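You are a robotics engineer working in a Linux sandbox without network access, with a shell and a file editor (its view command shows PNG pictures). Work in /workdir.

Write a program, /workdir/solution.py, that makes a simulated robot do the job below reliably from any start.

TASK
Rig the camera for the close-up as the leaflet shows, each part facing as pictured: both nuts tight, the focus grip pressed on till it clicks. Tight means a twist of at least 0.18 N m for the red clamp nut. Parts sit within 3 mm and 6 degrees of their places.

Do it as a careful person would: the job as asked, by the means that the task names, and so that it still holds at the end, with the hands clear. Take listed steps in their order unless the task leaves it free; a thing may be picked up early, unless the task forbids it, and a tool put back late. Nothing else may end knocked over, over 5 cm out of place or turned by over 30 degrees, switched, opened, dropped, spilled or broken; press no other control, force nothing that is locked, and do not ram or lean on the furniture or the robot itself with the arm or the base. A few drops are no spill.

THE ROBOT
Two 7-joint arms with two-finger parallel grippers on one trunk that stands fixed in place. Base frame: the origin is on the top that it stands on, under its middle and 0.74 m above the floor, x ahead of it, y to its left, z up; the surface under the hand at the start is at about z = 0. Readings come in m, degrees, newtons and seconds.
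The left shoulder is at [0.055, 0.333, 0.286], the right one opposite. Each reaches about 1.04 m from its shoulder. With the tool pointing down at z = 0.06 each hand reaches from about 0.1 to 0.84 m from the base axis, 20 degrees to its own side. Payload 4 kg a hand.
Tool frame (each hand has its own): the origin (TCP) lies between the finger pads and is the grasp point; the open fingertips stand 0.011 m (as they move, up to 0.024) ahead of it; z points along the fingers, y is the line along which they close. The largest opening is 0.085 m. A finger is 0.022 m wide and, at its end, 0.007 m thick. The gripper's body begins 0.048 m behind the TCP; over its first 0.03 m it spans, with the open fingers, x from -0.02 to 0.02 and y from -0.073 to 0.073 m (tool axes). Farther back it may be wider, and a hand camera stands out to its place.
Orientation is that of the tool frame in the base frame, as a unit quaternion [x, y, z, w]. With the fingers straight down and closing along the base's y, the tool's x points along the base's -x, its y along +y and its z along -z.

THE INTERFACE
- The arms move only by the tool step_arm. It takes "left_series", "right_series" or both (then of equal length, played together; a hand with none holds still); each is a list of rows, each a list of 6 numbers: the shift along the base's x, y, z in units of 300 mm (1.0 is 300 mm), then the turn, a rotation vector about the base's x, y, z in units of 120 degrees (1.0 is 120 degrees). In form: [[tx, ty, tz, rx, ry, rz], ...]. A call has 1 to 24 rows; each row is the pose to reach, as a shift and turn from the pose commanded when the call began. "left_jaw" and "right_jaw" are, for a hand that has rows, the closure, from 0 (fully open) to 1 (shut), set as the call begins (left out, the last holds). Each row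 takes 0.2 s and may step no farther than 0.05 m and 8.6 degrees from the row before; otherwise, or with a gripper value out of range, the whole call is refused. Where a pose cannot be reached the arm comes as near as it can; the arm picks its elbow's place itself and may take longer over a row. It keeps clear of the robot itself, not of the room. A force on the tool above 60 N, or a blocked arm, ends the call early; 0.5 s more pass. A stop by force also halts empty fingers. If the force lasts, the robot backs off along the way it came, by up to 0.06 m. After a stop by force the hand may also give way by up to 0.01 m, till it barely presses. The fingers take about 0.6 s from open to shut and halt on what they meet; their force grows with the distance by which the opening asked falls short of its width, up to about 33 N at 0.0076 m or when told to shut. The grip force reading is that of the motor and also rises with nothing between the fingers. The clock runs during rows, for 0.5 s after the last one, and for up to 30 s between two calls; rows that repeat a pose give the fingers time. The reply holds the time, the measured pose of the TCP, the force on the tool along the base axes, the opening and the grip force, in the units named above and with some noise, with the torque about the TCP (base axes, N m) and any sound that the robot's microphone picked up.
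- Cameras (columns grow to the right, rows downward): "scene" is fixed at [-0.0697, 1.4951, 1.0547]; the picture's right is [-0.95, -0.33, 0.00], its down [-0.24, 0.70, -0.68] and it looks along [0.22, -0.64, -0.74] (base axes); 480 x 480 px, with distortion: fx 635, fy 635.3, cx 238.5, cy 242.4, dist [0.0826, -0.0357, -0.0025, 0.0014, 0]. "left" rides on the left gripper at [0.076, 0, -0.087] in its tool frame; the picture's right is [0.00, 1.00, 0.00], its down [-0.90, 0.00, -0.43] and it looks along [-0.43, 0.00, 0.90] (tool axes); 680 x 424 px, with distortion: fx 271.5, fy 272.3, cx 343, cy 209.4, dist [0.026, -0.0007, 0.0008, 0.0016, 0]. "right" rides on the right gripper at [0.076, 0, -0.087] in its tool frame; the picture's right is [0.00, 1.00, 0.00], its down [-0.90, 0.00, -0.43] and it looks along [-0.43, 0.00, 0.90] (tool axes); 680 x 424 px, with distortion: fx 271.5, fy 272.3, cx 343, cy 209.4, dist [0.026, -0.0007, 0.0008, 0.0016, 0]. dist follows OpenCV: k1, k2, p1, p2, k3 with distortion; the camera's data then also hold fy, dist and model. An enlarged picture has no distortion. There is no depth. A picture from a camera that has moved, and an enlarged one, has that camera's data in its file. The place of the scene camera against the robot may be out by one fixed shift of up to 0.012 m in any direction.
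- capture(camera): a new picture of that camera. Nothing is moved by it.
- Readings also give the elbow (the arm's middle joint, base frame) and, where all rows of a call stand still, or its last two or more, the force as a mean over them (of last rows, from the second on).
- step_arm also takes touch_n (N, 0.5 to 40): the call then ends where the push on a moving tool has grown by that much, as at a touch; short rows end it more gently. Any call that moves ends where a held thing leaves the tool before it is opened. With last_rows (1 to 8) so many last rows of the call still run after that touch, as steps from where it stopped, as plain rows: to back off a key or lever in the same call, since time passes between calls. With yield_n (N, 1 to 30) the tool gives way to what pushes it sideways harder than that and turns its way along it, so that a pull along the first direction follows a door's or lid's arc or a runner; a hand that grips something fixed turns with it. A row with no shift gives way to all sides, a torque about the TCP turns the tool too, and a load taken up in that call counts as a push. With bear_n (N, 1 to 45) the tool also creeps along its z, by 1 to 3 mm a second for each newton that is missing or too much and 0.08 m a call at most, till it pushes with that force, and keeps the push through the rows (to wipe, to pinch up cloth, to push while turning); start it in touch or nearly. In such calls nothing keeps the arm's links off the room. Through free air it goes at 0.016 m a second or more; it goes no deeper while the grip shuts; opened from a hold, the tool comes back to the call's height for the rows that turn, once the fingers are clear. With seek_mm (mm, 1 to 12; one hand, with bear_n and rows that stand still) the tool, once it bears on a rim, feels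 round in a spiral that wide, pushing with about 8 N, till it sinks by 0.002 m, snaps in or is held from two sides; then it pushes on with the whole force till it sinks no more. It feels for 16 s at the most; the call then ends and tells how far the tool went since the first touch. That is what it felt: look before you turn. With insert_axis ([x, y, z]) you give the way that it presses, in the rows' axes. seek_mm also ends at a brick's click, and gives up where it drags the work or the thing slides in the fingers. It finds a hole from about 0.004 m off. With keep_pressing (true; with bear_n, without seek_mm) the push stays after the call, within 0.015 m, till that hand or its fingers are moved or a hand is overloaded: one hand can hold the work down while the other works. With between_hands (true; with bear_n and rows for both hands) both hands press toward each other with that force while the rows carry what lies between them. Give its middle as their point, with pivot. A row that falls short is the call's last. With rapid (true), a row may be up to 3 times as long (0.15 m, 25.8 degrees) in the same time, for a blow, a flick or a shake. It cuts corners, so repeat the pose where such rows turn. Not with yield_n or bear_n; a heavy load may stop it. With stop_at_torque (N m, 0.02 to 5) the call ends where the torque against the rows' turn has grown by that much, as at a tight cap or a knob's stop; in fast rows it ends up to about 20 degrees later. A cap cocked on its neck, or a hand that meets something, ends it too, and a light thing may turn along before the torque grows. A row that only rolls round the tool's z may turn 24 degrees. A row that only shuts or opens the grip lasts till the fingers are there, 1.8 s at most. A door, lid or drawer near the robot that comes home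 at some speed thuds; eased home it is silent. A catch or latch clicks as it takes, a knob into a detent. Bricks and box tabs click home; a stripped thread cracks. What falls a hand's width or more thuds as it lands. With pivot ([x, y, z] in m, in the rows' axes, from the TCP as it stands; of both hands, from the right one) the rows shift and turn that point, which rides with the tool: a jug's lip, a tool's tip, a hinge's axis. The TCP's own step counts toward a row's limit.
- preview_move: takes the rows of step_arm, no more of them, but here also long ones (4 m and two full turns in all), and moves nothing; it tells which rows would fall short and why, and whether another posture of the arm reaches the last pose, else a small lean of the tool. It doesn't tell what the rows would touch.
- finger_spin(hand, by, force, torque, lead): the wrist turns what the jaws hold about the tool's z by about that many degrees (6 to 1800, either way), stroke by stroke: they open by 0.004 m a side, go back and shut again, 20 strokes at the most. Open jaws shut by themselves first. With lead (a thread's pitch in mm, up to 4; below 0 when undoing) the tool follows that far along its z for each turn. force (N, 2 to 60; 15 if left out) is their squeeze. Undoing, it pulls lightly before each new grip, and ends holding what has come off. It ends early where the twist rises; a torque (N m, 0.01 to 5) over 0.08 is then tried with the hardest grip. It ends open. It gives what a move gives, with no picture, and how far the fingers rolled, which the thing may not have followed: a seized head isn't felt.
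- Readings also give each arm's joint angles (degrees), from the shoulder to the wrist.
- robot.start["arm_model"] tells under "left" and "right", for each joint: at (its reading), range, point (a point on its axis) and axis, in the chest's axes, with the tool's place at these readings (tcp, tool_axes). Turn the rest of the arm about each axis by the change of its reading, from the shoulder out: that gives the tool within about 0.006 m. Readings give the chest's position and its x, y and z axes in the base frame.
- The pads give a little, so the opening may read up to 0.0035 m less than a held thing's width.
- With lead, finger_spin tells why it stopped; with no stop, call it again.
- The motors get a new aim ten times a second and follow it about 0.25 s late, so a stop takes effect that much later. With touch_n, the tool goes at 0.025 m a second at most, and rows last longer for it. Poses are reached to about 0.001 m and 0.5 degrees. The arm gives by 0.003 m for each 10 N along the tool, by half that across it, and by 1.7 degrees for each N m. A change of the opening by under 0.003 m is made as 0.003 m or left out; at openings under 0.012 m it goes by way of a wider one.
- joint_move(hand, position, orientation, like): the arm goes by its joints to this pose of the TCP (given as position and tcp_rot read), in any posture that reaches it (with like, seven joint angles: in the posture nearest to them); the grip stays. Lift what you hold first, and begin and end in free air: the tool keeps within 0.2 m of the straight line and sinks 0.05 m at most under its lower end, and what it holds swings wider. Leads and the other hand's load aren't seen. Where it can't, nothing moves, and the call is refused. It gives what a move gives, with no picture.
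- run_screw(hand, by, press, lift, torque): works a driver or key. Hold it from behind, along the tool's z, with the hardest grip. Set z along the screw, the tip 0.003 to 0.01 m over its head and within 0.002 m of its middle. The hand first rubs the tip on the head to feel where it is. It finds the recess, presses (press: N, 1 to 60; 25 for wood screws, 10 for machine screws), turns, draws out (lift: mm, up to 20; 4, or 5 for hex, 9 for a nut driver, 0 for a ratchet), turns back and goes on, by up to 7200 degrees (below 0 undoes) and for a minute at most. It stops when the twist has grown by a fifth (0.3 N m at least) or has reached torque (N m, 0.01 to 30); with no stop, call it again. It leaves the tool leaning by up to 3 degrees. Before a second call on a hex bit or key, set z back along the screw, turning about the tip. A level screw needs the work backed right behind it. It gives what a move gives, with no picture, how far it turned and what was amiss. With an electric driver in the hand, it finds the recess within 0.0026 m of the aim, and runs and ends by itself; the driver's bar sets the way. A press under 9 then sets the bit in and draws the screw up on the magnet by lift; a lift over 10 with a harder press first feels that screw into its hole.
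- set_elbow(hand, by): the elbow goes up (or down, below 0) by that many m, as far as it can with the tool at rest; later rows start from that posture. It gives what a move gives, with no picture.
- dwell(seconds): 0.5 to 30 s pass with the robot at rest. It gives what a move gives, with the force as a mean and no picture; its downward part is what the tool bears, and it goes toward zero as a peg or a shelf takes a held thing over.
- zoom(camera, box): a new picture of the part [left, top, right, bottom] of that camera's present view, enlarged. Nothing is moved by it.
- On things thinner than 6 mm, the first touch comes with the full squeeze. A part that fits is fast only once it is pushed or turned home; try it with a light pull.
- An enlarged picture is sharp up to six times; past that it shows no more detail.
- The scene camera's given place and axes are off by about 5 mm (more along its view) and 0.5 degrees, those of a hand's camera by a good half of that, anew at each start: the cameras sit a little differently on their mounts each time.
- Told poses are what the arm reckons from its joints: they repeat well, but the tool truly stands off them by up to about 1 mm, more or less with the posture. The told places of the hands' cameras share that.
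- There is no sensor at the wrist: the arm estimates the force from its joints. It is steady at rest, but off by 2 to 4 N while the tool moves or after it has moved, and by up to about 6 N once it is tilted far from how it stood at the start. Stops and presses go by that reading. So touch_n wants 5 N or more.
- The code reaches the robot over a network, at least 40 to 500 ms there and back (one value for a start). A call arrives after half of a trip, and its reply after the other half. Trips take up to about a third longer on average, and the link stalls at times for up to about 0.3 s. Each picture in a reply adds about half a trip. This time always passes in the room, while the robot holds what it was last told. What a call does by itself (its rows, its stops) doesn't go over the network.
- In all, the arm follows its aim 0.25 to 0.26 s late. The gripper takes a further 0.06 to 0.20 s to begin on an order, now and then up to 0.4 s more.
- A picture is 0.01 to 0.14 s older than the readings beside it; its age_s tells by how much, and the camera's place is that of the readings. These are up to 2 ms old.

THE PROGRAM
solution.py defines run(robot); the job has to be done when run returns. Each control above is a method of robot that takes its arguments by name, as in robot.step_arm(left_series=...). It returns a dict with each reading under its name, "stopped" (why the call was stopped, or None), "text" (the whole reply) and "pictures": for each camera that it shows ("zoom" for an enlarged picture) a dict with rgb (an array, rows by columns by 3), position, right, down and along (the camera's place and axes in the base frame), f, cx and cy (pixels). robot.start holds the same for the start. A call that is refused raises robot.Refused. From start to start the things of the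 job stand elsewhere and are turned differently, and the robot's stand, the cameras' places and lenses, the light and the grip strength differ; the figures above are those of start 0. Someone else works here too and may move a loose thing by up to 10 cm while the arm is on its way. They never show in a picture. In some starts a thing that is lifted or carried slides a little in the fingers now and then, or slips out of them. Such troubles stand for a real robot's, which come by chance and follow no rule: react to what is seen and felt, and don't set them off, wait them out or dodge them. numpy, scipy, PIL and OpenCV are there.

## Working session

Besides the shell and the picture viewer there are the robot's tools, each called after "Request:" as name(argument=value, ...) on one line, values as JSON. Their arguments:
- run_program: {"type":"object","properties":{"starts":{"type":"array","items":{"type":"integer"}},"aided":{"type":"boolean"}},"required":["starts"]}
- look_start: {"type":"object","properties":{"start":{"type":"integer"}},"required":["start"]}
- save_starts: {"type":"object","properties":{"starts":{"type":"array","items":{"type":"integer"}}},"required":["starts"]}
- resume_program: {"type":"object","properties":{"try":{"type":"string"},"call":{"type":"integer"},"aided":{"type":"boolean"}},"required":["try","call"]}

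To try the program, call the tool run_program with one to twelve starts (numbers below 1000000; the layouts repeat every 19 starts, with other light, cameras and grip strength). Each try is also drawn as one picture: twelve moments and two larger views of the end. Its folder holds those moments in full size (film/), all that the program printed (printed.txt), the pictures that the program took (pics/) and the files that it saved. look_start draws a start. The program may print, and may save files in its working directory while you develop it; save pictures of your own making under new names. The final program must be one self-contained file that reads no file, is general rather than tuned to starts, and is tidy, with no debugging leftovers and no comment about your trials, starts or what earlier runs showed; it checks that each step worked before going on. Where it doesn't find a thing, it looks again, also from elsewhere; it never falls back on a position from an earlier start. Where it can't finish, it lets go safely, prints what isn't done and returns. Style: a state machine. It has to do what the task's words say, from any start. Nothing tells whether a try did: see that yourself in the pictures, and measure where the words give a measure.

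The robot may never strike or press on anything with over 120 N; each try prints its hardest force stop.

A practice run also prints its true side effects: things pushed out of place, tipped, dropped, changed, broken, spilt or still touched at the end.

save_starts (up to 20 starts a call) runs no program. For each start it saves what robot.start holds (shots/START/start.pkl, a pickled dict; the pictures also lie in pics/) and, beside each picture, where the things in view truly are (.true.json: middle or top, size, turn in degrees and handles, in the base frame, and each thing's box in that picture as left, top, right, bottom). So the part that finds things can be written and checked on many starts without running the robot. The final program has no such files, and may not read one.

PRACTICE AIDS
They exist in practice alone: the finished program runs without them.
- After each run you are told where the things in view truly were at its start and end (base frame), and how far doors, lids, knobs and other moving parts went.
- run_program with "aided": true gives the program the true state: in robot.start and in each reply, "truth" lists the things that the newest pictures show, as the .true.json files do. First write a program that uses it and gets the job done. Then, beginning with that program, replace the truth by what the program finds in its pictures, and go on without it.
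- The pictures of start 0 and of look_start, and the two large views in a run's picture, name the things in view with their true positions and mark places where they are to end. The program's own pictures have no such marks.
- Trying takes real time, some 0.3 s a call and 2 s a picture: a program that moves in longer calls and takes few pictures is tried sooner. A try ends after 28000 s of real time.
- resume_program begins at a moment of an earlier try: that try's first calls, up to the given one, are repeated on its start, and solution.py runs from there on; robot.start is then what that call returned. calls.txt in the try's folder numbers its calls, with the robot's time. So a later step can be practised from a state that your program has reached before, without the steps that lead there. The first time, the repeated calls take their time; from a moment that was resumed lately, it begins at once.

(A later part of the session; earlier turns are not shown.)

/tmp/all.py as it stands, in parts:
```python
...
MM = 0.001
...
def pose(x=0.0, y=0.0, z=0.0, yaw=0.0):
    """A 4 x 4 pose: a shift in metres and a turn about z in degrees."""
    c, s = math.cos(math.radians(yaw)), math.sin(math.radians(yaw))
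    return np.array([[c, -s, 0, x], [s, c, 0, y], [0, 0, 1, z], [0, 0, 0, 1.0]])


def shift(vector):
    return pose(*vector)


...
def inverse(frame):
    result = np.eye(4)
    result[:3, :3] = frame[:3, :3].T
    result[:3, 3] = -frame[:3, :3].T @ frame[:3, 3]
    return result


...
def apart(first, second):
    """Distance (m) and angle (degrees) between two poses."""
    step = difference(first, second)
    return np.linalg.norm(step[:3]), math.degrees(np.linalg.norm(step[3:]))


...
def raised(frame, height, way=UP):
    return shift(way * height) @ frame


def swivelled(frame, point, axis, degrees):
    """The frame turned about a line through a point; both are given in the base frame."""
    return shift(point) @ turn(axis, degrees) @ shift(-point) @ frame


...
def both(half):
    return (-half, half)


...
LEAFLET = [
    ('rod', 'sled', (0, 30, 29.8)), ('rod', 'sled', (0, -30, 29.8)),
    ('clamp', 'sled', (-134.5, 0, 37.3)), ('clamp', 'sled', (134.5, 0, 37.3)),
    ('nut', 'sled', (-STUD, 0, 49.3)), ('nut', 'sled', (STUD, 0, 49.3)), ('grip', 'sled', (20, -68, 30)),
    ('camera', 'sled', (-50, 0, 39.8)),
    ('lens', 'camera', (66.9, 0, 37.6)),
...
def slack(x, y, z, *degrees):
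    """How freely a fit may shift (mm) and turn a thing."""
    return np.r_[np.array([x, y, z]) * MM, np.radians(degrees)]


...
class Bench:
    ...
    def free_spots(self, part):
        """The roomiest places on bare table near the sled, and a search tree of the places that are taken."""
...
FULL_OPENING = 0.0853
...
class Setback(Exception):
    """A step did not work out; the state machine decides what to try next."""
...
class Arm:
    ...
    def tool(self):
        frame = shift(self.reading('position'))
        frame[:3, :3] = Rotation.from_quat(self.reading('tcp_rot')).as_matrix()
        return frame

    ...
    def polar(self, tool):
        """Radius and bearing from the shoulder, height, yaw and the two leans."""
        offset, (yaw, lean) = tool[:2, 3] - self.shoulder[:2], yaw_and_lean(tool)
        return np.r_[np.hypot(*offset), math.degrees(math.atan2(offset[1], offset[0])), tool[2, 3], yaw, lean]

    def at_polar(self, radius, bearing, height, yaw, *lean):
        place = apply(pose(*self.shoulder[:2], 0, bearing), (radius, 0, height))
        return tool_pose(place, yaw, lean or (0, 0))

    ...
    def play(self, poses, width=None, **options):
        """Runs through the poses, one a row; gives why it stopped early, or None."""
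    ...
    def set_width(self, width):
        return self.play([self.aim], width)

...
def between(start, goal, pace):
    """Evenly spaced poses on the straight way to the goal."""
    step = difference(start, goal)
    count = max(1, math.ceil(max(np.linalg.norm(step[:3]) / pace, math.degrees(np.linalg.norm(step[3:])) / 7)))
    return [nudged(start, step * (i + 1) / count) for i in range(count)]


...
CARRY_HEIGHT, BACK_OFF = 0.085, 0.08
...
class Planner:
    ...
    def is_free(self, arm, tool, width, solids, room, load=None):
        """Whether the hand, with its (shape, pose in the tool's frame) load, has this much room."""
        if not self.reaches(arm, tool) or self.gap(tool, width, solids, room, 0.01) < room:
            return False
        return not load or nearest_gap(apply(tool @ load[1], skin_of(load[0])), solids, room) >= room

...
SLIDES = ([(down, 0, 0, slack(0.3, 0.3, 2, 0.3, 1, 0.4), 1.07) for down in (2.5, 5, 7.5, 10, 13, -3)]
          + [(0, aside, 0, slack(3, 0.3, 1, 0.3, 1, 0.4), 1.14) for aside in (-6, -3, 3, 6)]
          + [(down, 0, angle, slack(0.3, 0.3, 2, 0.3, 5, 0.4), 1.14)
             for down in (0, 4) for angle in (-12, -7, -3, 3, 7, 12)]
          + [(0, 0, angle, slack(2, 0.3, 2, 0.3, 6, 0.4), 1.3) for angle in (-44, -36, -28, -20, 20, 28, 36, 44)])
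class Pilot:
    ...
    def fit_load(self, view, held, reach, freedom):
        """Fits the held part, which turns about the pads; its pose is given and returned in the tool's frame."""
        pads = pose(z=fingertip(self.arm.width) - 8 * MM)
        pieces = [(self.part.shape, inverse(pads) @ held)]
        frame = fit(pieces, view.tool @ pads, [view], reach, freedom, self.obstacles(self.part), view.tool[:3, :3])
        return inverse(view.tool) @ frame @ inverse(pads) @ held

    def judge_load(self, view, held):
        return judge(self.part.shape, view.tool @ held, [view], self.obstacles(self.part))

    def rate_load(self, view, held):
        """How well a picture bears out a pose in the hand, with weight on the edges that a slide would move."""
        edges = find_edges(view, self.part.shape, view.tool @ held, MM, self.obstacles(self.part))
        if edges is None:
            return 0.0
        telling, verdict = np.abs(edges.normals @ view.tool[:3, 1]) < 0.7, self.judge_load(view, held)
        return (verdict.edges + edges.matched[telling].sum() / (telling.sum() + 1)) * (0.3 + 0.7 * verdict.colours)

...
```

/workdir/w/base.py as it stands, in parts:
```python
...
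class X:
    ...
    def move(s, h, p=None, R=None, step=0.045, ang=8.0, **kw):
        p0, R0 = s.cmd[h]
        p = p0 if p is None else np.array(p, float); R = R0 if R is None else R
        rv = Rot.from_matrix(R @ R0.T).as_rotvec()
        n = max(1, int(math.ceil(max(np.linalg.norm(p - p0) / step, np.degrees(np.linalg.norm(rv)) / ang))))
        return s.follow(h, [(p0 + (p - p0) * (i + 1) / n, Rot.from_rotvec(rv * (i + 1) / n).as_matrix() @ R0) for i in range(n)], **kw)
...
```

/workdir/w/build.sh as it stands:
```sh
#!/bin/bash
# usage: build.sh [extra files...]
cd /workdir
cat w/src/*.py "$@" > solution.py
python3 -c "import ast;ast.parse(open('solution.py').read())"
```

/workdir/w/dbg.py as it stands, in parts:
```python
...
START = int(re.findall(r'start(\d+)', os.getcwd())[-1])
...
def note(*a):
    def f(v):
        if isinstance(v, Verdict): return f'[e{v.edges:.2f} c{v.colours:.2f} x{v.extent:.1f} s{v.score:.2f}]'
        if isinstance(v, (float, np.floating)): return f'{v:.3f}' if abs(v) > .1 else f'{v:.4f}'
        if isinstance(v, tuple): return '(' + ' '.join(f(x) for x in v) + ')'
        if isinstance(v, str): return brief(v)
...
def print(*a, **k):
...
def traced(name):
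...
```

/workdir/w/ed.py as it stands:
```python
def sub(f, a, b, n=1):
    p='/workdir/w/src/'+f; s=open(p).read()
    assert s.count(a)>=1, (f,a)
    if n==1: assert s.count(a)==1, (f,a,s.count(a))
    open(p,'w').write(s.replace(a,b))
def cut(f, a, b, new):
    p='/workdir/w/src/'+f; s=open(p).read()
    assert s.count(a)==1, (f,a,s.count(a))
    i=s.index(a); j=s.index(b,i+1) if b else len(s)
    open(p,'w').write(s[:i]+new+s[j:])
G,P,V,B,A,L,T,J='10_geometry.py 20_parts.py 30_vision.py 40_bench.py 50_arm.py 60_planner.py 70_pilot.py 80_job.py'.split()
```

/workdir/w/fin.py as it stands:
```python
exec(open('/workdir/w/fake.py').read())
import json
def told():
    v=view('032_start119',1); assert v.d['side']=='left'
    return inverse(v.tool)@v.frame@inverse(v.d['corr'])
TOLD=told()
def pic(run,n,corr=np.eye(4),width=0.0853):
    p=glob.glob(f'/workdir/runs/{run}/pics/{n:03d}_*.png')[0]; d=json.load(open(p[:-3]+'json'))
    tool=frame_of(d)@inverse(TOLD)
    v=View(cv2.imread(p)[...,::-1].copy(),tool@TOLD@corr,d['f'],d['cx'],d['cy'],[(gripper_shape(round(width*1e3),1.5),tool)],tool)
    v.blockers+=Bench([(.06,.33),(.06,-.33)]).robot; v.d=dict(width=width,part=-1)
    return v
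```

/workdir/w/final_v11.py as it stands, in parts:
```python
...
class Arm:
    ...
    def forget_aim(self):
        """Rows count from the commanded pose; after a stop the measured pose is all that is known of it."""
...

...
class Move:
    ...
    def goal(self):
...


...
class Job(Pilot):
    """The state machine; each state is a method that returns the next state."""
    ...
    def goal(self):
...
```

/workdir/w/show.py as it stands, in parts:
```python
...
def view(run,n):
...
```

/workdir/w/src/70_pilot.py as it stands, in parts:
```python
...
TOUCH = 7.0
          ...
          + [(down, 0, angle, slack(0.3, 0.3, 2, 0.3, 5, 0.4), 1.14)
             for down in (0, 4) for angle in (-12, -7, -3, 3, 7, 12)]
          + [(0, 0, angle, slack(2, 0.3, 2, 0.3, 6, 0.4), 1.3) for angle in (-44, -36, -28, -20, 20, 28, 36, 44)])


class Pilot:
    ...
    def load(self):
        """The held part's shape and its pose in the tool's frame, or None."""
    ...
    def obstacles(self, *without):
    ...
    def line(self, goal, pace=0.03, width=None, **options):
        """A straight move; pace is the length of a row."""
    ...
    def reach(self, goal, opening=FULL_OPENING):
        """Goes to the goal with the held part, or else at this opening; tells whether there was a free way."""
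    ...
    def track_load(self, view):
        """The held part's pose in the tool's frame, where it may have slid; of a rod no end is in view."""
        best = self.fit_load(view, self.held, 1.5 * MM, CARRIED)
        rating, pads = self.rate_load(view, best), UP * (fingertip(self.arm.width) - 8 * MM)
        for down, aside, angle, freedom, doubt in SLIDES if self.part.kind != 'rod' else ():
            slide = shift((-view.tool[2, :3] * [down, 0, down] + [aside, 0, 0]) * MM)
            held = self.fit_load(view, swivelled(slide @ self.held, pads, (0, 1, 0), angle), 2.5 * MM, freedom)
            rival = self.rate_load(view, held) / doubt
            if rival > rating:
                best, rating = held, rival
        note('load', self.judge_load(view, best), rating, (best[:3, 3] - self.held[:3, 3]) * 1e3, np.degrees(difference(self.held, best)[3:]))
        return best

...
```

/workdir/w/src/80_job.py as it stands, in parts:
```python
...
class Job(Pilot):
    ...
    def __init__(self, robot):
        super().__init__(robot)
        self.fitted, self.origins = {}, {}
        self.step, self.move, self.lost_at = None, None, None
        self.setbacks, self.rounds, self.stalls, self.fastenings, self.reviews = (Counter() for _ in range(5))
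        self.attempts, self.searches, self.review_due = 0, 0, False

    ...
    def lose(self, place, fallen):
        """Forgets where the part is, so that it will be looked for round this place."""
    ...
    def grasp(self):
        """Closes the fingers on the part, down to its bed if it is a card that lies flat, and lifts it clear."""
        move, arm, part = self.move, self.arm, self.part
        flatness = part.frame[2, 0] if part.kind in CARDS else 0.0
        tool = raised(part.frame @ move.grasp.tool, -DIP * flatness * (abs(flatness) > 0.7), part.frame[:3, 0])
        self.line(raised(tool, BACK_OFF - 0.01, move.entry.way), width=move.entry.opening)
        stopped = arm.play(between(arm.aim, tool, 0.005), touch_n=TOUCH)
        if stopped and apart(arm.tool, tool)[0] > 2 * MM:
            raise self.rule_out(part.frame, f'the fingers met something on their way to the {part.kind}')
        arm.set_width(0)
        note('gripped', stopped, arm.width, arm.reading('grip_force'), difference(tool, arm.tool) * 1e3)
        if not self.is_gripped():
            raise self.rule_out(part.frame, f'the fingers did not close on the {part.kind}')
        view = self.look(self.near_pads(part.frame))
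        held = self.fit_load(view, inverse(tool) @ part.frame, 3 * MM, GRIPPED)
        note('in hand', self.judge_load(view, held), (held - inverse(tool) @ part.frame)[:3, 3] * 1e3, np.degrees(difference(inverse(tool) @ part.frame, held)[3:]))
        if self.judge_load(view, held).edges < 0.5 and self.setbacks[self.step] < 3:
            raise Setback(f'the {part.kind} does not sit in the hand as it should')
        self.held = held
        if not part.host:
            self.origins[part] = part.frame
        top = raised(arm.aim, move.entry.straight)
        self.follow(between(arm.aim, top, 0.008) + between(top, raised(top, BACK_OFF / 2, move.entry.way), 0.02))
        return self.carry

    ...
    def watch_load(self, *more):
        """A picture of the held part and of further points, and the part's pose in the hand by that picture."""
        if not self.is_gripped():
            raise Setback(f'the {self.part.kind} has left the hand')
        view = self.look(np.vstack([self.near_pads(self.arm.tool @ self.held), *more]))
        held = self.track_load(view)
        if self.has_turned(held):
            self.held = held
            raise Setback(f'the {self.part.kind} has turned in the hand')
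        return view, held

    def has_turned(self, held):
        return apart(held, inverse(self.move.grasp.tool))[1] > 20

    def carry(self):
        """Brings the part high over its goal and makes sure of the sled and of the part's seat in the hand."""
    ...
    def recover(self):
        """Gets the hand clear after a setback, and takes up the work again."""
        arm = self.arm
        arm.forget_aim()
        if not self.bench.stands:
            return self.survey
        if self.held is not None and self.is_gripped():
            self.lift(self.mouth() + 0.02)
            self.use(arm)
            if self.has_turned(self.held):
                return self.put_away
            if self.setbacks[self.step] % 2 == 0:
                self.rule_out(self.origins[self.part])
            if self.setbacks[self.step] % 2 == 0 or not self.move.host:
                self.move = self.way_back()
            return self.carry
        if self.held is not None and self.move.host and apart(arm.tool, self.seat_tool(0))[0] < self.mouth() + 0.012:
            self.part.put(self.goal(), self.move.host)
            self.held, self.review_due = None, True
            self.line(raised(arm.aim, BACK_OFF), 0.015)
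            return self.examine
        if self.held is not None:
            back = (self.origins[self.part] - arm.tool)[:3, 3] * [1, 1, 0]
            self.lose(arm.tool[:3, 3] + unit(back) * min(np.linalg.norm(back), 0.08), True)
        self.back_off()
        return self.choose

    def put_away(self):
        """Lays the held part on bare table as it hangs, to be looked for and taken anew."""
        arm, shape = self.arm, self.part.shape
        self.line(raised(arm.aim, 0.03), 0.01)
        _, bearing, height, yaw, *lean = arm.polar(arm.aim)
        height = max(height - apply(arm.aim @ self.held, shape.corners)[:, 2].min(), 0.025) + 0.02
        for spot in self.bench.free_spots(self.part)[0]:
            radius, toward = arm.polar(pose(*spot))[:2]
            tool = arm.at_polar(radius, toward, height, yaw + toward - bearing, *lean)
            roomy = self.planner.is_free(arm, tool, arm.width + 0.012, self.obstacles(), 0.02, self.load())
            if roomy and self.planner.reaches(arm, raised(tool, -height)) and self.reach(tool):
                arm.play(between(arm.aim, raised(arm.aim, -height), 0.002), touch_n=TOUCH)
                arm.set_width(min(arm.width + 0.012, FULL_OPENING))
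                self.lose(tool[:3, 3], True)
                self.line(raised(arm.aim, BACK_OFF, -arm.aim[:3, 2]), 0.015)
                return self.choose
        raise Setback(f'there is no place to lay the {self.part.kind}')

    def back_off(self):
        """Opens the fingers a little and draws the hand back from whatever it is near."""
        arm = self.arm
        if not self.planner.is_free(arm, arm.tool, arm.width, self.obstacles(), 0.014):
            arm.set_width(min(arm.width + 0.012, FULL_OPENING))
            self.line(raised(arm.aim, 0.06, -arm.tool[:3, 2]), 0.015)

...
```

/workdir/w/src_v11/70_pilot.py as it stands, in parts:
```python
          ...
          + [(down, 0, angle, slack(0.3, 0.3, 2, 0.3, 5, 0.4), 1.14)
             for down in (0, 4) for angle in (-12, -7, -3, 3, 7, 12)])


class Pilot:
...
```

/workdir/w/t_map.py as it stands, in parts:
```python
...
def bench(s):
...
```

```bash
cd /workdir; python3 - <<'E'
exec(open('/workdir/w/ed.py').read())
sub(T,"""             for down in (0, 4) for angle in (-12, -7, -3, 3, 7, 12)]
          + [(0, 0, angle, slack(2, 0.3, 2, 0.3, 6, 0.4), 1.3) for angle in (-44, -36, -28, -20, 20, 28, 36, 44)])
""","""             for down in (0, 4) for angle in (-12, -7, -3, 3, 7, 12)])
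PIVOTS = [(0, 0, angle, slack(2, 0.3, 2, 0.3, 6, 0.4), 1.3) for size in range(20, 95, 8) for angle in both(size)]
""")
sub(T,"""        for down, aside, angle, freedom, doubt in SLIDES if self.part.kind != 'rod' else ():
            slide = shift((-view.tool[2, :3] * [down, 0, down] + [aside, 0, 0]) * MM)
            held = self.fit_load(view, swivelled(slide @ self.held, pads, (0, 1, 0), angle), 2.5 * MM, freedom)
            rival = self.rate_load(view, held) / doubt
            if rival > rating:
                best, rating = held, rival
""","""        for slides in (SLIDES, PIVOTS) if self.part.kind != 'rod' else ():
            for down, aside, angle, freedom, doubt in slides:
                slide = shift((-view.tool[2, :3] * [down, 0, down] + [aside, 0, 0]) * MM)
                held = self.fit_load(view, swivelled(slide @ self.held, pads, (0, 1, 0), angle), 2.5 * MM, freedom)
                rival = self.rate_load(view, held) / doubt
                if rival > rating and (slides is SLIDES or self.judge_load(view, held).edges > 0.75):
                    best, rating = held, rival
            if self.judge_load(view, best).edges > 0.7:
                break
""")
E
python3 /tmp/t2.py | tail -16; cat w/t_held.py | head -30; grep -h " load " runs/03[02]_start*/notes.txt runs/02[678]_start*/notes.txt | grep -o "\[e[0-9.]*" | cut -c3-5 | sort | uniq -c; nproc
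```

```text
396 e0.91 c0.65 x1.0 s0.63 [-0.29 -0.33  0.15] [ 0.09 -0.75  0.29] world [370.42  45.05 145.17] 1.1s
400 e0.95 c0.74 x1.0 s0.71 [ 0.14 -0.37  1.71] [ -0.08 -33.11   0.08] world [369.61  43.75 118.83] 2.5s
403 e0.93 c0.68 x1.0 s0.65 [ 0.13 -0.39  1.81] [ -0.09 -33.13   0.06] world [369.99  45.18 143.68] 1.3s
[7, 10, 12, 15, 17, 22, 25, 28, 30, 34, 37, 39, 42, 44, 48, 51, 419, 421, 424, 428, 431, 432, 435, 440, 443, 448, 451, 457, 460, 465, 468]
sled [369.4   60.62  -0.02] -89.92664640479022 [-2.25  0.09 -0.97 -5.85  2.06 -1.06]
lens [171.65 403.2   25.72] -18.09891758295808 e0.81 c0.65 x2.0 s0.58
  one view [171.5  402.31  24.82]
  one view [170.99 404.    25.33]
grip e0.85 c0.48 x1.0 s0.50 [-0.29 -0.19 -0.07]
431 e0.90 c0.65 x1.0 s0.62 [-0.24 -0.19 -0.17] [ 0.09 -0.92  0.37] world [369.97  44.2  162.38] 1.3s
432 e0.79 c0.61 x1.0 s0.52 [-0.26 -0.23 -0.22] [ 0.09 -1.04  0.35] world [369.98  44.05 162.77] 0.9s
435 e0.87 c0.61 x1.0 s0.58 [-0.28 -0.26 -0.22] [ 0.11 -1.1   0.37] world [370.07  44.78 145.49] 1.2s
440 e0.25 c0.78 x1.0 s0.19 [ 3.4  -0.25  2.92] [ 0.15 11.51  0.37] world [369.95  43.4   80.92] 2.5s
443 e0.55 c0.65 x1.0 s0.38 [ 5.94 -0.22  7.07] [ 0.15 13.03  0.4 ] world [369.77  44.9  133.43] 2.0s
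448 e0.56 c0.73 x1.0 s0.41 [ 6.02 -0.26  7.37] [ 0.2  13.12  0.31] world [368.85  46.57  87.67] 2.2s
451 e0.25 c0.72 x1.0 s0.19 [ 6.18 -0.23  7.69] [ 0.21 13.81  0.33] world [370.    46.68 135.16] 1.9s
exec(open('/workdir/w/show.py').read().split("if __name__")[0])
def true_of(v,kind,near):
    T=v.d['truth']; T=T['things'] if isinstance(T,dict) and 'things' in T else T
    c=[t for t in T or [] if NAMES.get(t['name'])==kind]
    return min(c,key=lambda t:np.linalg.norm(np.array(t['centre'])-near),default=None)
if __name__=='__main__':
  for run in sys.argv[1:]:
    last=None; line=''
    for p in sorted(glob.glob(f'/workdir/runs/{run}/my/*.pkl')):
        n=int(p[-7:-4]); v=view(run,n); d=v.d
        if d['held'] is None: continue
        kind=d['things'][d['part']][0]; t=true_of(v,kind,v.tool[:3,3])
        if not t: continue
        c=apply(inverse(v.tool),t['centre'])*1e3
        if d['state']=='grasp':
            if line: print(line)
            ref=c; line=f"{run[4:]} v{n} {kind} err0 {(apply(d['held'],SHAPES[kind].middle)*1e3-c).round(1)} :"
        elif line: line+=f" {(c-ref).round(1)}"
    print(line)
      2 0.3
      1 0.5
     57 0.6
    179 0.7
    419 0.8
   1006 0.9
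     21 1.0
2
```

```bash
cd /workdir; grep -B3 -A3 " load \[e0.[0-5]" runs/03[02]_start*/notes.txt runs/02[5678]_start*/notes.txt | cut -c1-230 | head -70; grep -h " load \[e0.6[0-3]" runs/03[02]_start*/notes.txt runs/02[678]_start*/notes.txt | wc -l
```

```text
runs/025_start49/notes.txt-  c349 v111 sled 0.776 [ 0.1 -0.1 0.1 -0.5 -0.6 0.8]
runs/025_start49/notes.txt-  c351 v111 inserted 1 None [ 0.2 -0.2 5. 1.7 3. 3.1] [-1.2, 0.0, 10.1]
runs/025_start49/notes.txt-  c352 v111 pushed None [-0.2 2. 3. 4.4 -1.9 -4.7]
runs/025_start49/notes.txt:  c353 v112 load [e0.55 c0.95 x1.0 s0.48] 0.999 [-1.9 -0.1 1.9] [ 0. -0.2 0. ]
runs/025_start49/notes.txt-  c353 v112 settle 0.922
runs/025_start49/notes.txt-  c356 v113 sled 0.909 [-0. 0.1 -0. -0.1 -0.4 -1.4]
runs/025_start49/notes.txt-  c356 v113 appraise [e0.35 c0.99 x0.9 s0.32] [-1.3 -0. -4. ] [e0.76 c0.93 x1.0 s0.66] [-8.3 1.3 18.9] 7.643
--
runs/025_start49/notes.txt-  c408 v129 sled 0.791 [-0.3 0.1 0.1 -0.2 -0.5 -0.1]
runs/025_start49/notes.txt-  c410 v129 inserted 1 None [-0.1 -0. 5. -1.5 3.5 -6. ] [-0.4, -0.7, 10.0]
runs/025_start49/notes.txt-  c411 v129 pushed None [-0. 1.2 2.7 13.7 -2.6 3.5]
runs/025_start49/notes.txt:  c412 v130 load [e0.50 c0.95 x1.0 s0.44] 0.942 [-1.6 -0.1 1.3] [ 0. -5.4 -0. ]
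runs/025_start49/notes.txt-  c412 v130 settle 2.544
runs/025_start49/notes.txt-  c415 v131 sled 0.921 [ 0.1 -0. 0.1 -0.2 -0.3 -1.6]
runs/025_start49/notes.txt-  c415 v131 appraise [e0.37 c0.99 x0.9 s0.33] [-1.1 -0.1 -3.6] [e0.84 c0.91 x1.0 s0.72] [-2.1 0.2 15.8] 19.305
--
runs/025_start57/notes.txt-  c259 v84 load [e0.78 c0.67 x1.0 s0.55] 1.137 [-3.4 0.2 0.9] [ 0. -15.2 -0. ]
runs/025_start57/notes.txt-  c259 v84 sled 0.826 [-0.1 0. 0.1 -0.8 -0.3 0.4]
runs/025_start57/notes.txt-  c261 v84 inserted 1 None [-0.6 1.3 3.1 0.2 1.6 -0.5] [-3.5, 0.0, 9.6]
runs/025_start57/notes.txt:  c262 v85 load [e0.55 c0.95 x1.0 s0.48] 1.055 [-1.5 0.2 2.8] [-0. -0.3 -0. ]
runs/025_start57/notes.txt-  c262 v85 settle 0.148
runs/025_start57/notes.txt-  c265 v86 sled 0.826 [ 0.1 0.1 -0.1 -0.2 -0.2 2.7]
runs/025_start57/notes.txt-  c265 v86 appraise [e0.63 c1.00 x1.0 s0.57] [-2.7 -0.9 1.4] [e0.85 c0.97 x1.0 s0.76] [-2. -0.2 11.3] 13.397
--
runs/025_start57/notes.txt-  c297 v97 load [e0.66 c0.88 x1.0 s0.55] 1.151 [-3.7 -0.3 2.4] [ 0.1 -10.6 0. ]
runs/025_start57/notes.txt-  c297 v97 sled 0.772 [-0.1 -0.2 -0.1 -0.5 -0.3 -1.1]
runs/025_start57/notes.txt-  c299 v97 inserted 2 None [-0.1 1.8 2.9 4.9 2.3 0.4] [-1.9, -0.6, 8.8]
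runs/025_start57/notes.txt:  c300 v98 load [e0.57 c0.95 x1.0 s0.50] 1.150 [0.4 0.5 2.1] [-0.1 0.3 -0. ]
runs/025_start57/notes.txt-  c300 v98 settle 1.111
runs/025_start57/notes.txt-  c303 v99 sled 0.888 [-0.2 0.4 0.1 -0.3 -0.3 1.8]
runs/025_start57/notes.txt-  c303 v99 appraise [e0.44 c0.99 x1.0 s0.39] [-1.3 -0.1 -3.3] [e0.73 c0.97 x1.0 s0.65] [-4.3 0.5 18.8] 14.596
--
runs/027_start74/notes.txt-  c921 v303 inspect [e0.91 c0.90 x2.0 s0.81] [e0.96 c0.90 x1.0 s0.82] (0.0004 0.0245) [312.8 119.9 11.3] 89.984
runs/027_start74/notes.txt-  c924 v303 gripped None 0.0680 39.000 [-0.1 -0. -0.3 0.6 0.6 5.3]
runs/027_start74/notes.txt-  c925 v304 in hand [e0.94 c0.91 x1.0 s0.80] [-0.9 0.1 -0.4] [ 0. -0.3 0.2]
runs/027_start74/notes.txt:  c929 v305 load [e0.39 c0.90 x1.0 s0.33] 0.744 [-4.2 -0.1 1.9] [-0.1 0.3 0.3]
runs/027_start74/notes.txt:  c932 v306 load [e0.39 c0.91 x1.0 s0.33] 0.801 [ 0.1 -0. 0.1] [-0.1 0.2 0.2]
runs/027_start74/notes.txt-  c934 v306 inserted 0 None [-0.3 -0.1 -0.5 -3.3 3.1 1.7] [2.1, -1.3, 0.4]
runs/027_start74/notes.txt-  c936 v306 == t=2906 step 17 monitor right l0/0 tilt 0/0 w22 open 40/30 cost 0.8 
runs/027_start74/notes.txt-  c942 v308 inspect [e0.95 c0.99 x2.0 s0.90] [e0.92 c0.99 x1.0 s0.83] (0.0150 177.635) [ 80. 163.6 0.1] 0.0064
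--
runs/027_start84/notes.txt-  c754 v223 inspect [e0.74 c0.68 x2.0 s0.55] [e0.89 c0.56 x1.0 s0.56] (0.0018 1.197) [ 93.3 -100. 18.5] 92.820
runs/027_start84/notes.txt-  c757 v223 gripped None 0.0312 30.800 [-0.4 -0.3 -0.1 -2.1 -1.7 -0.9]
runs/027_start84/notes.txt-  c758 v224 in hand [e0.69 c0.38 x0.9 s0.35] [0.3 0.1 0.7] [ 0. -1.2 0. ]
runs/027_start84/notes.txt:  c761 v225 load [e0.55 c0.33 x0.9 s0.26] 0.559 [-0.2 0. 0.6] [-0. -0.5 0. ]
runs/027_start84/notes.txt-  c764 v226 load [e0.78 c0.35 x0.9 s0.39] 0.852 [-0.2 0. 0.3] [-0. -0.3 -0. ]
runs/027_start84/notes.txt-  c766 v226 inserted 0 None [ 0. -0.2 1.1 2.1 1. 4.7] [0.0, 0.0, 3.2]
runs/027_start84/notes.txt-  c768 v226 == t=2985 step 6 grip left l0/0 tilt 90/90 w31 open 49/49 cost 3.9 STAGE
9
```

```bash
cd /workdir; cp w/src_v11/70_pilot.py w/src/70_pilot.py; python3 - <<'E'
exec(open('/workdir/w/ed.py').read())
sub(J,"""        if self.has_turned(held):
            self.held = held
            raise Setback(f'the {self.part.kind} has turned in the hand')
        return view, held

    def has_turned(self, held):
        return apart(held, inverse(self.move.grasp.tool))[1] > 20

""","""        unlike = self.judge_load(view, held).edges < 0.5 and self.setbacks[self.step] < 3
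        self.turned = unlike or apart(held, inverse(self.move.grasp.tool))[1] > 20
        if self.turned:
            raise Setback(f'the {self.part.kind} has turned in the hand')
        return view, held

""")
sub(J,"            if self.has_turned(self.held):\n","            if self.turned:\n")
sub(J,"self.attempts, self.searches, self.review_due = 0, 0, False","self.attempts, self.searches, self.review_due, self.turned = 0, 0, False, False")
sub(J,"""        self.held = held
        if not part.host:""","""        self.held, self.turned = held, False
        if not part.host:""")
cut(J,"    def put_away(self):","    def back_off(self):",'''    def put_away(self):
        """Lays the held part on bare table as it hangs, to be looked for and taken anew."""
        arm = self.arm
        self.line(raised(arm.aim, 0.03), 0.01)
        _, bearing, height, yaw, *lean = arm.polar(arm.aim)
        for spot in self.bench.free_spots(self.part)[0]:
            radius, toward = arm.polar(pose(*spot))[:2]
            high, low = (arm.at_polar(radius, toward, z, yaw + toward - bearing, *lean) for z in (height, 0.04))
            roomy = all(self.planner.is_free(arm, tool, FULL_OPENING, self.obstacles(), 0.015, self.load())
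                        for tool in between(high, low, 0.02))
            if roomy and self.reach(high):
                arm.play(between(arm.aim, raised(low, -0.04), 0.004), touch_n=TOUCH)
                arm.set_width(min(arm.width + 0.012, FULL_OPENING))
                self.lose(low[:3, 3], True)
                self.line(raised(arm.aim, BACK_OFF, -arm.aim[:3, 2]), 0.015)
                return self.choose
        raise Setback(f'there is no place to lay the {self.part.kind}')

''')
E
cat w/ed.py; sed -n '/def put_away/,/def back_off/p' w/src/80_job.py | tail -5; python3 /tmp/t2.py | grep -v "^\[\|one view"; cat /tmp/cfg.py | head -20; python3 - <<'E'
exec(open('/workdir/w/ld.py').read())
print(list(enumerate(k for k,_,_ in LEAFLET)))
E
```

```text
def sub(f, a, b, n=1):
    p='/workdir/w/src/'+f; s=open(p).read()
    assert s.count(a)>=1, (f,a)
    if n==1: assert s.count(a)==1, (f,a,s.count(a))
    open(p,'w').write(s.replace(a,b))
def cut(f, a, b, new):
    p='/workdir/w/src/'+f; s=open(p).read()
    assert s.count(a)==1, (f,a,s.count(a))
    i=s.index(a); j=s.index(b,i+1) if b else len(s)
    open(p,'w').write(s[:i]+new+s[j:])
G,P,V,B,A,L,T,J='10_geometry.py 20_parts.py 30_vision.py 40_bench.py 50_arm.py 60_planner.py 70_pilot.py 80_job.py'.split()
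                self.line(raised(arm.aim, BACK_OFF, -arm.aim[:3, 2]), 0.015)
                return self.choose
        raise Setback(f'there is no place to lay the {self.part.kind}')

    def back_off(self):
sled [369.87  60.9    0.07] -89.88629606723141 [ 5.3   2.58 -2.55  1.95 -0.9  -1.64]
lens [171.84 403.13  25.43] -18.183864805346545 e0.83 c0.69 x2.0 s0.62
grip e0.91 c0.51 x1.0 s0.54 [-0.32 -0.28  0.12]
391 e0.94 c0.68 x1.0 s0.66 [-0.28 -0.3   0.1 ] [ 0.09 -0.73  0.3 ] world [369.16  43.88 162.3 ] 1.2s
396 e0.91 c0.65 x1.0 s0.63 [-0.29 -0.33  0.15] [ 0.09 -0.75  0.29] world [370.42  45.05 145.17] 1.2s
400 e0.48 c0.65 x1.0 s0.33 [ 0.04  0.08 -0.35] [0.17 9.57 0.49] world [369.17  42.64 120.57] 1.3s
403 e0.53 c0.64 x1.0 s0.36 [ 0.09  0.14 -0.03] [0.19 9.75 0.55] world [369.47  44.14 145.19] 0.9s
sled [369.4   60.62  -0.02] -89.92664640479022 [-2.25  0.09 -0.97 -5.85  2.06 -1.06]
lens [171.65 403.2   25.72] -18.09891758295808 e0.81 c0.65 x2.0 s0.58
grip e0.85 c0.48 x1.0 s0.50 [-0.29 -0.19 -0.07]
431 e0.90 c0.65 x1.0 s0.62 [-0.24 -0.19 -0.17] [ 0.09 -0.92  0.37] world [369.97  44.2  162.38] 1.3s
432 e0.79 c0.61 x1.0 s0.52 [-0.26 -0.23 -0.22] [ 0.09 -1.04  0.35] world [369.98  44.05 162.77] 0.9s
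435 e0.87 c0.61 x1.0 s0.58 [-0.28 -0.26 -0.22] [ 0.11 -1.1   0.37] world [370.07  44.78 145.49] 1.2s
440 e0.25 c0.78 x1.0 s0.19 [ 3.4  -0.25  2.92] [ 0.15 11.51  0.37] world [369.95  43.4   80.92] 1.3s
443 e0.55 c0.65 x1.0 s0.38 [ 5.94 -0.22  7.07] [ 0.15 13.03  0.4 ] world [369.77  44.9  133.43] 0.9s
448 e0.56 c0.73 x1.0 s0.41 [ 6.02 -0.26  7.37] [ 0.2  13.12  0.31] world [368.85  46.57  87.67] 1.0s
451 e0.25 c0.72 x1.0 s0.19 [ 6.18 -0.23  7.69] [ 0.21 13.81  0.33] world [370.    46.68 135.16] 0.9s

A,B,C=[7,14,15,16,17,18],[7,8,9,11,12,13],[0,1,2,3,4,6]
STEPS={119:A,121:A,123:A,125:A,127:A,129:A,120:B,124:B,128:B,122:C,126:C,130:C}
DROPS={119:{18:[3,4],15:[4]},121:{18:[5,2],16:[3]},123:{18:[2,6],17:[4]},125:{18:[4,3],14:[3]},127:{18:[6,3],7:[3]},129:{18:[3,5],16:[6]},
 120:{12:[4],13:[2],9:[4]},124:{12:[2],8:[3],9:[6]},128:{12:[6],13:[4],11:[3]},122:{4:[3],6:[3],2:[3]},126:{4:[5],6:[2],0:[2]},130:{4:[2],6:[5],3:[4]}}
GO_ON,CAP=True,1750
[(0, 'rod'), (1, 'rod'), (2, 'clamp'), (3, 'clamp'), (4, 'nut'), (5, 'nut'), (6, 'grip'), (7, 'camera'), (8, 'lens'), (9, 'cartridge'), (10, 'battery'), (11, 'hood'), (12, 'orange'), (13, 'green'), (14, 'bar'), (15, 'microphone'), (16, 'floodlight'), (17, 'monitor'), (18, 'diffuser')]
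```

```bash
cd /workdir; python3 - <<'E'
exec(open('/workdir/w/ed.py').read())
sub(J,"self.judge_load(view, held).edges < 0.5 and self.setbacks[self.step] < 3\n        self.turned","self.judge_load(view, held).edges < 0.56 and self.setbacks[self.step] < 3\n        self.turned")
sub(J,"        self.held, self.turned = held, False\n","        self.held = held\n")
sub(J,"            if self.turned:\n                return self.put_away","            if turned:\n                return self.put_away")
sub(J,"""        arm = self.arm
        arm.forget_aim()
        if not self.bench.stands:""","""        arm, turned, self.turned = self.arm, self.turned, False
        arm.forget_aim()
        if not self.bench.stands:""")
E
cat > /tmp/cfg.py <<'E'

STEPS={131:[7,8],112:[7,8],150:[7,8],169:[7,8],188:[7,8],143:[7,8],144:[7,8],145:[7,8,10],146:[11,12],147:[7,14],148:[7,8,9],149:[0,2]}
BIAS={169:(-1.5,1),188:(-3,0),143:(-3,0),144:(2.2,1),148:(-1.8,1)}
TURN={145:[10],146:[12],147:[7,14],149:[0,2],148:[9]}
GO_ON,CAP=False,700
_fw=Job.flange_way
def fw(self,above):
    if START in BIAS:
        b,lead=BIAS.pop(START); d=shift(self.move.goal[:3,0]*b*MM); note('BIAS',b,lead)
        keep=self.move.seat; self.move.seat=keep@pose(b*MM); self.restore=keep
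        return _fw(self,d@above) if lead else [d@above,raised(d@above,-.009)]
    return _fw(self,above)
Job.flange_way=fw
_ins=Job.insert
def insert(self):
    if START in BIAS and self.part.kind=='lens' and self.move.host:
        b,lead=BIAS.pop(START); keep=self.move.seat; self.move.seat=keep@pose(b*MM); note('BIAS',b,lead)
        if not lead: self.flange_way=lambda above:[above,raised(above,-.009)]
        try: return _ins(self)
        finally:
            self.move.seat=keep
            if not lead: del self.flange_way
    return _ins(self)
Job.flange_way=_fw
Job.insert=insert
_al=Job.align
def align(self):
    if self.step in TURN.get(START,[]) and self.move.host:
        TURN[START].remove(self.step); self.turned=True
        raise Setback('TEST turn of the '+self.part.kind)
    return _al(self)
Job.align=align
traced('put_away')
E
w/build.sh w/dbg.py /tmp/cfg.py
```

```text
(no output)
```

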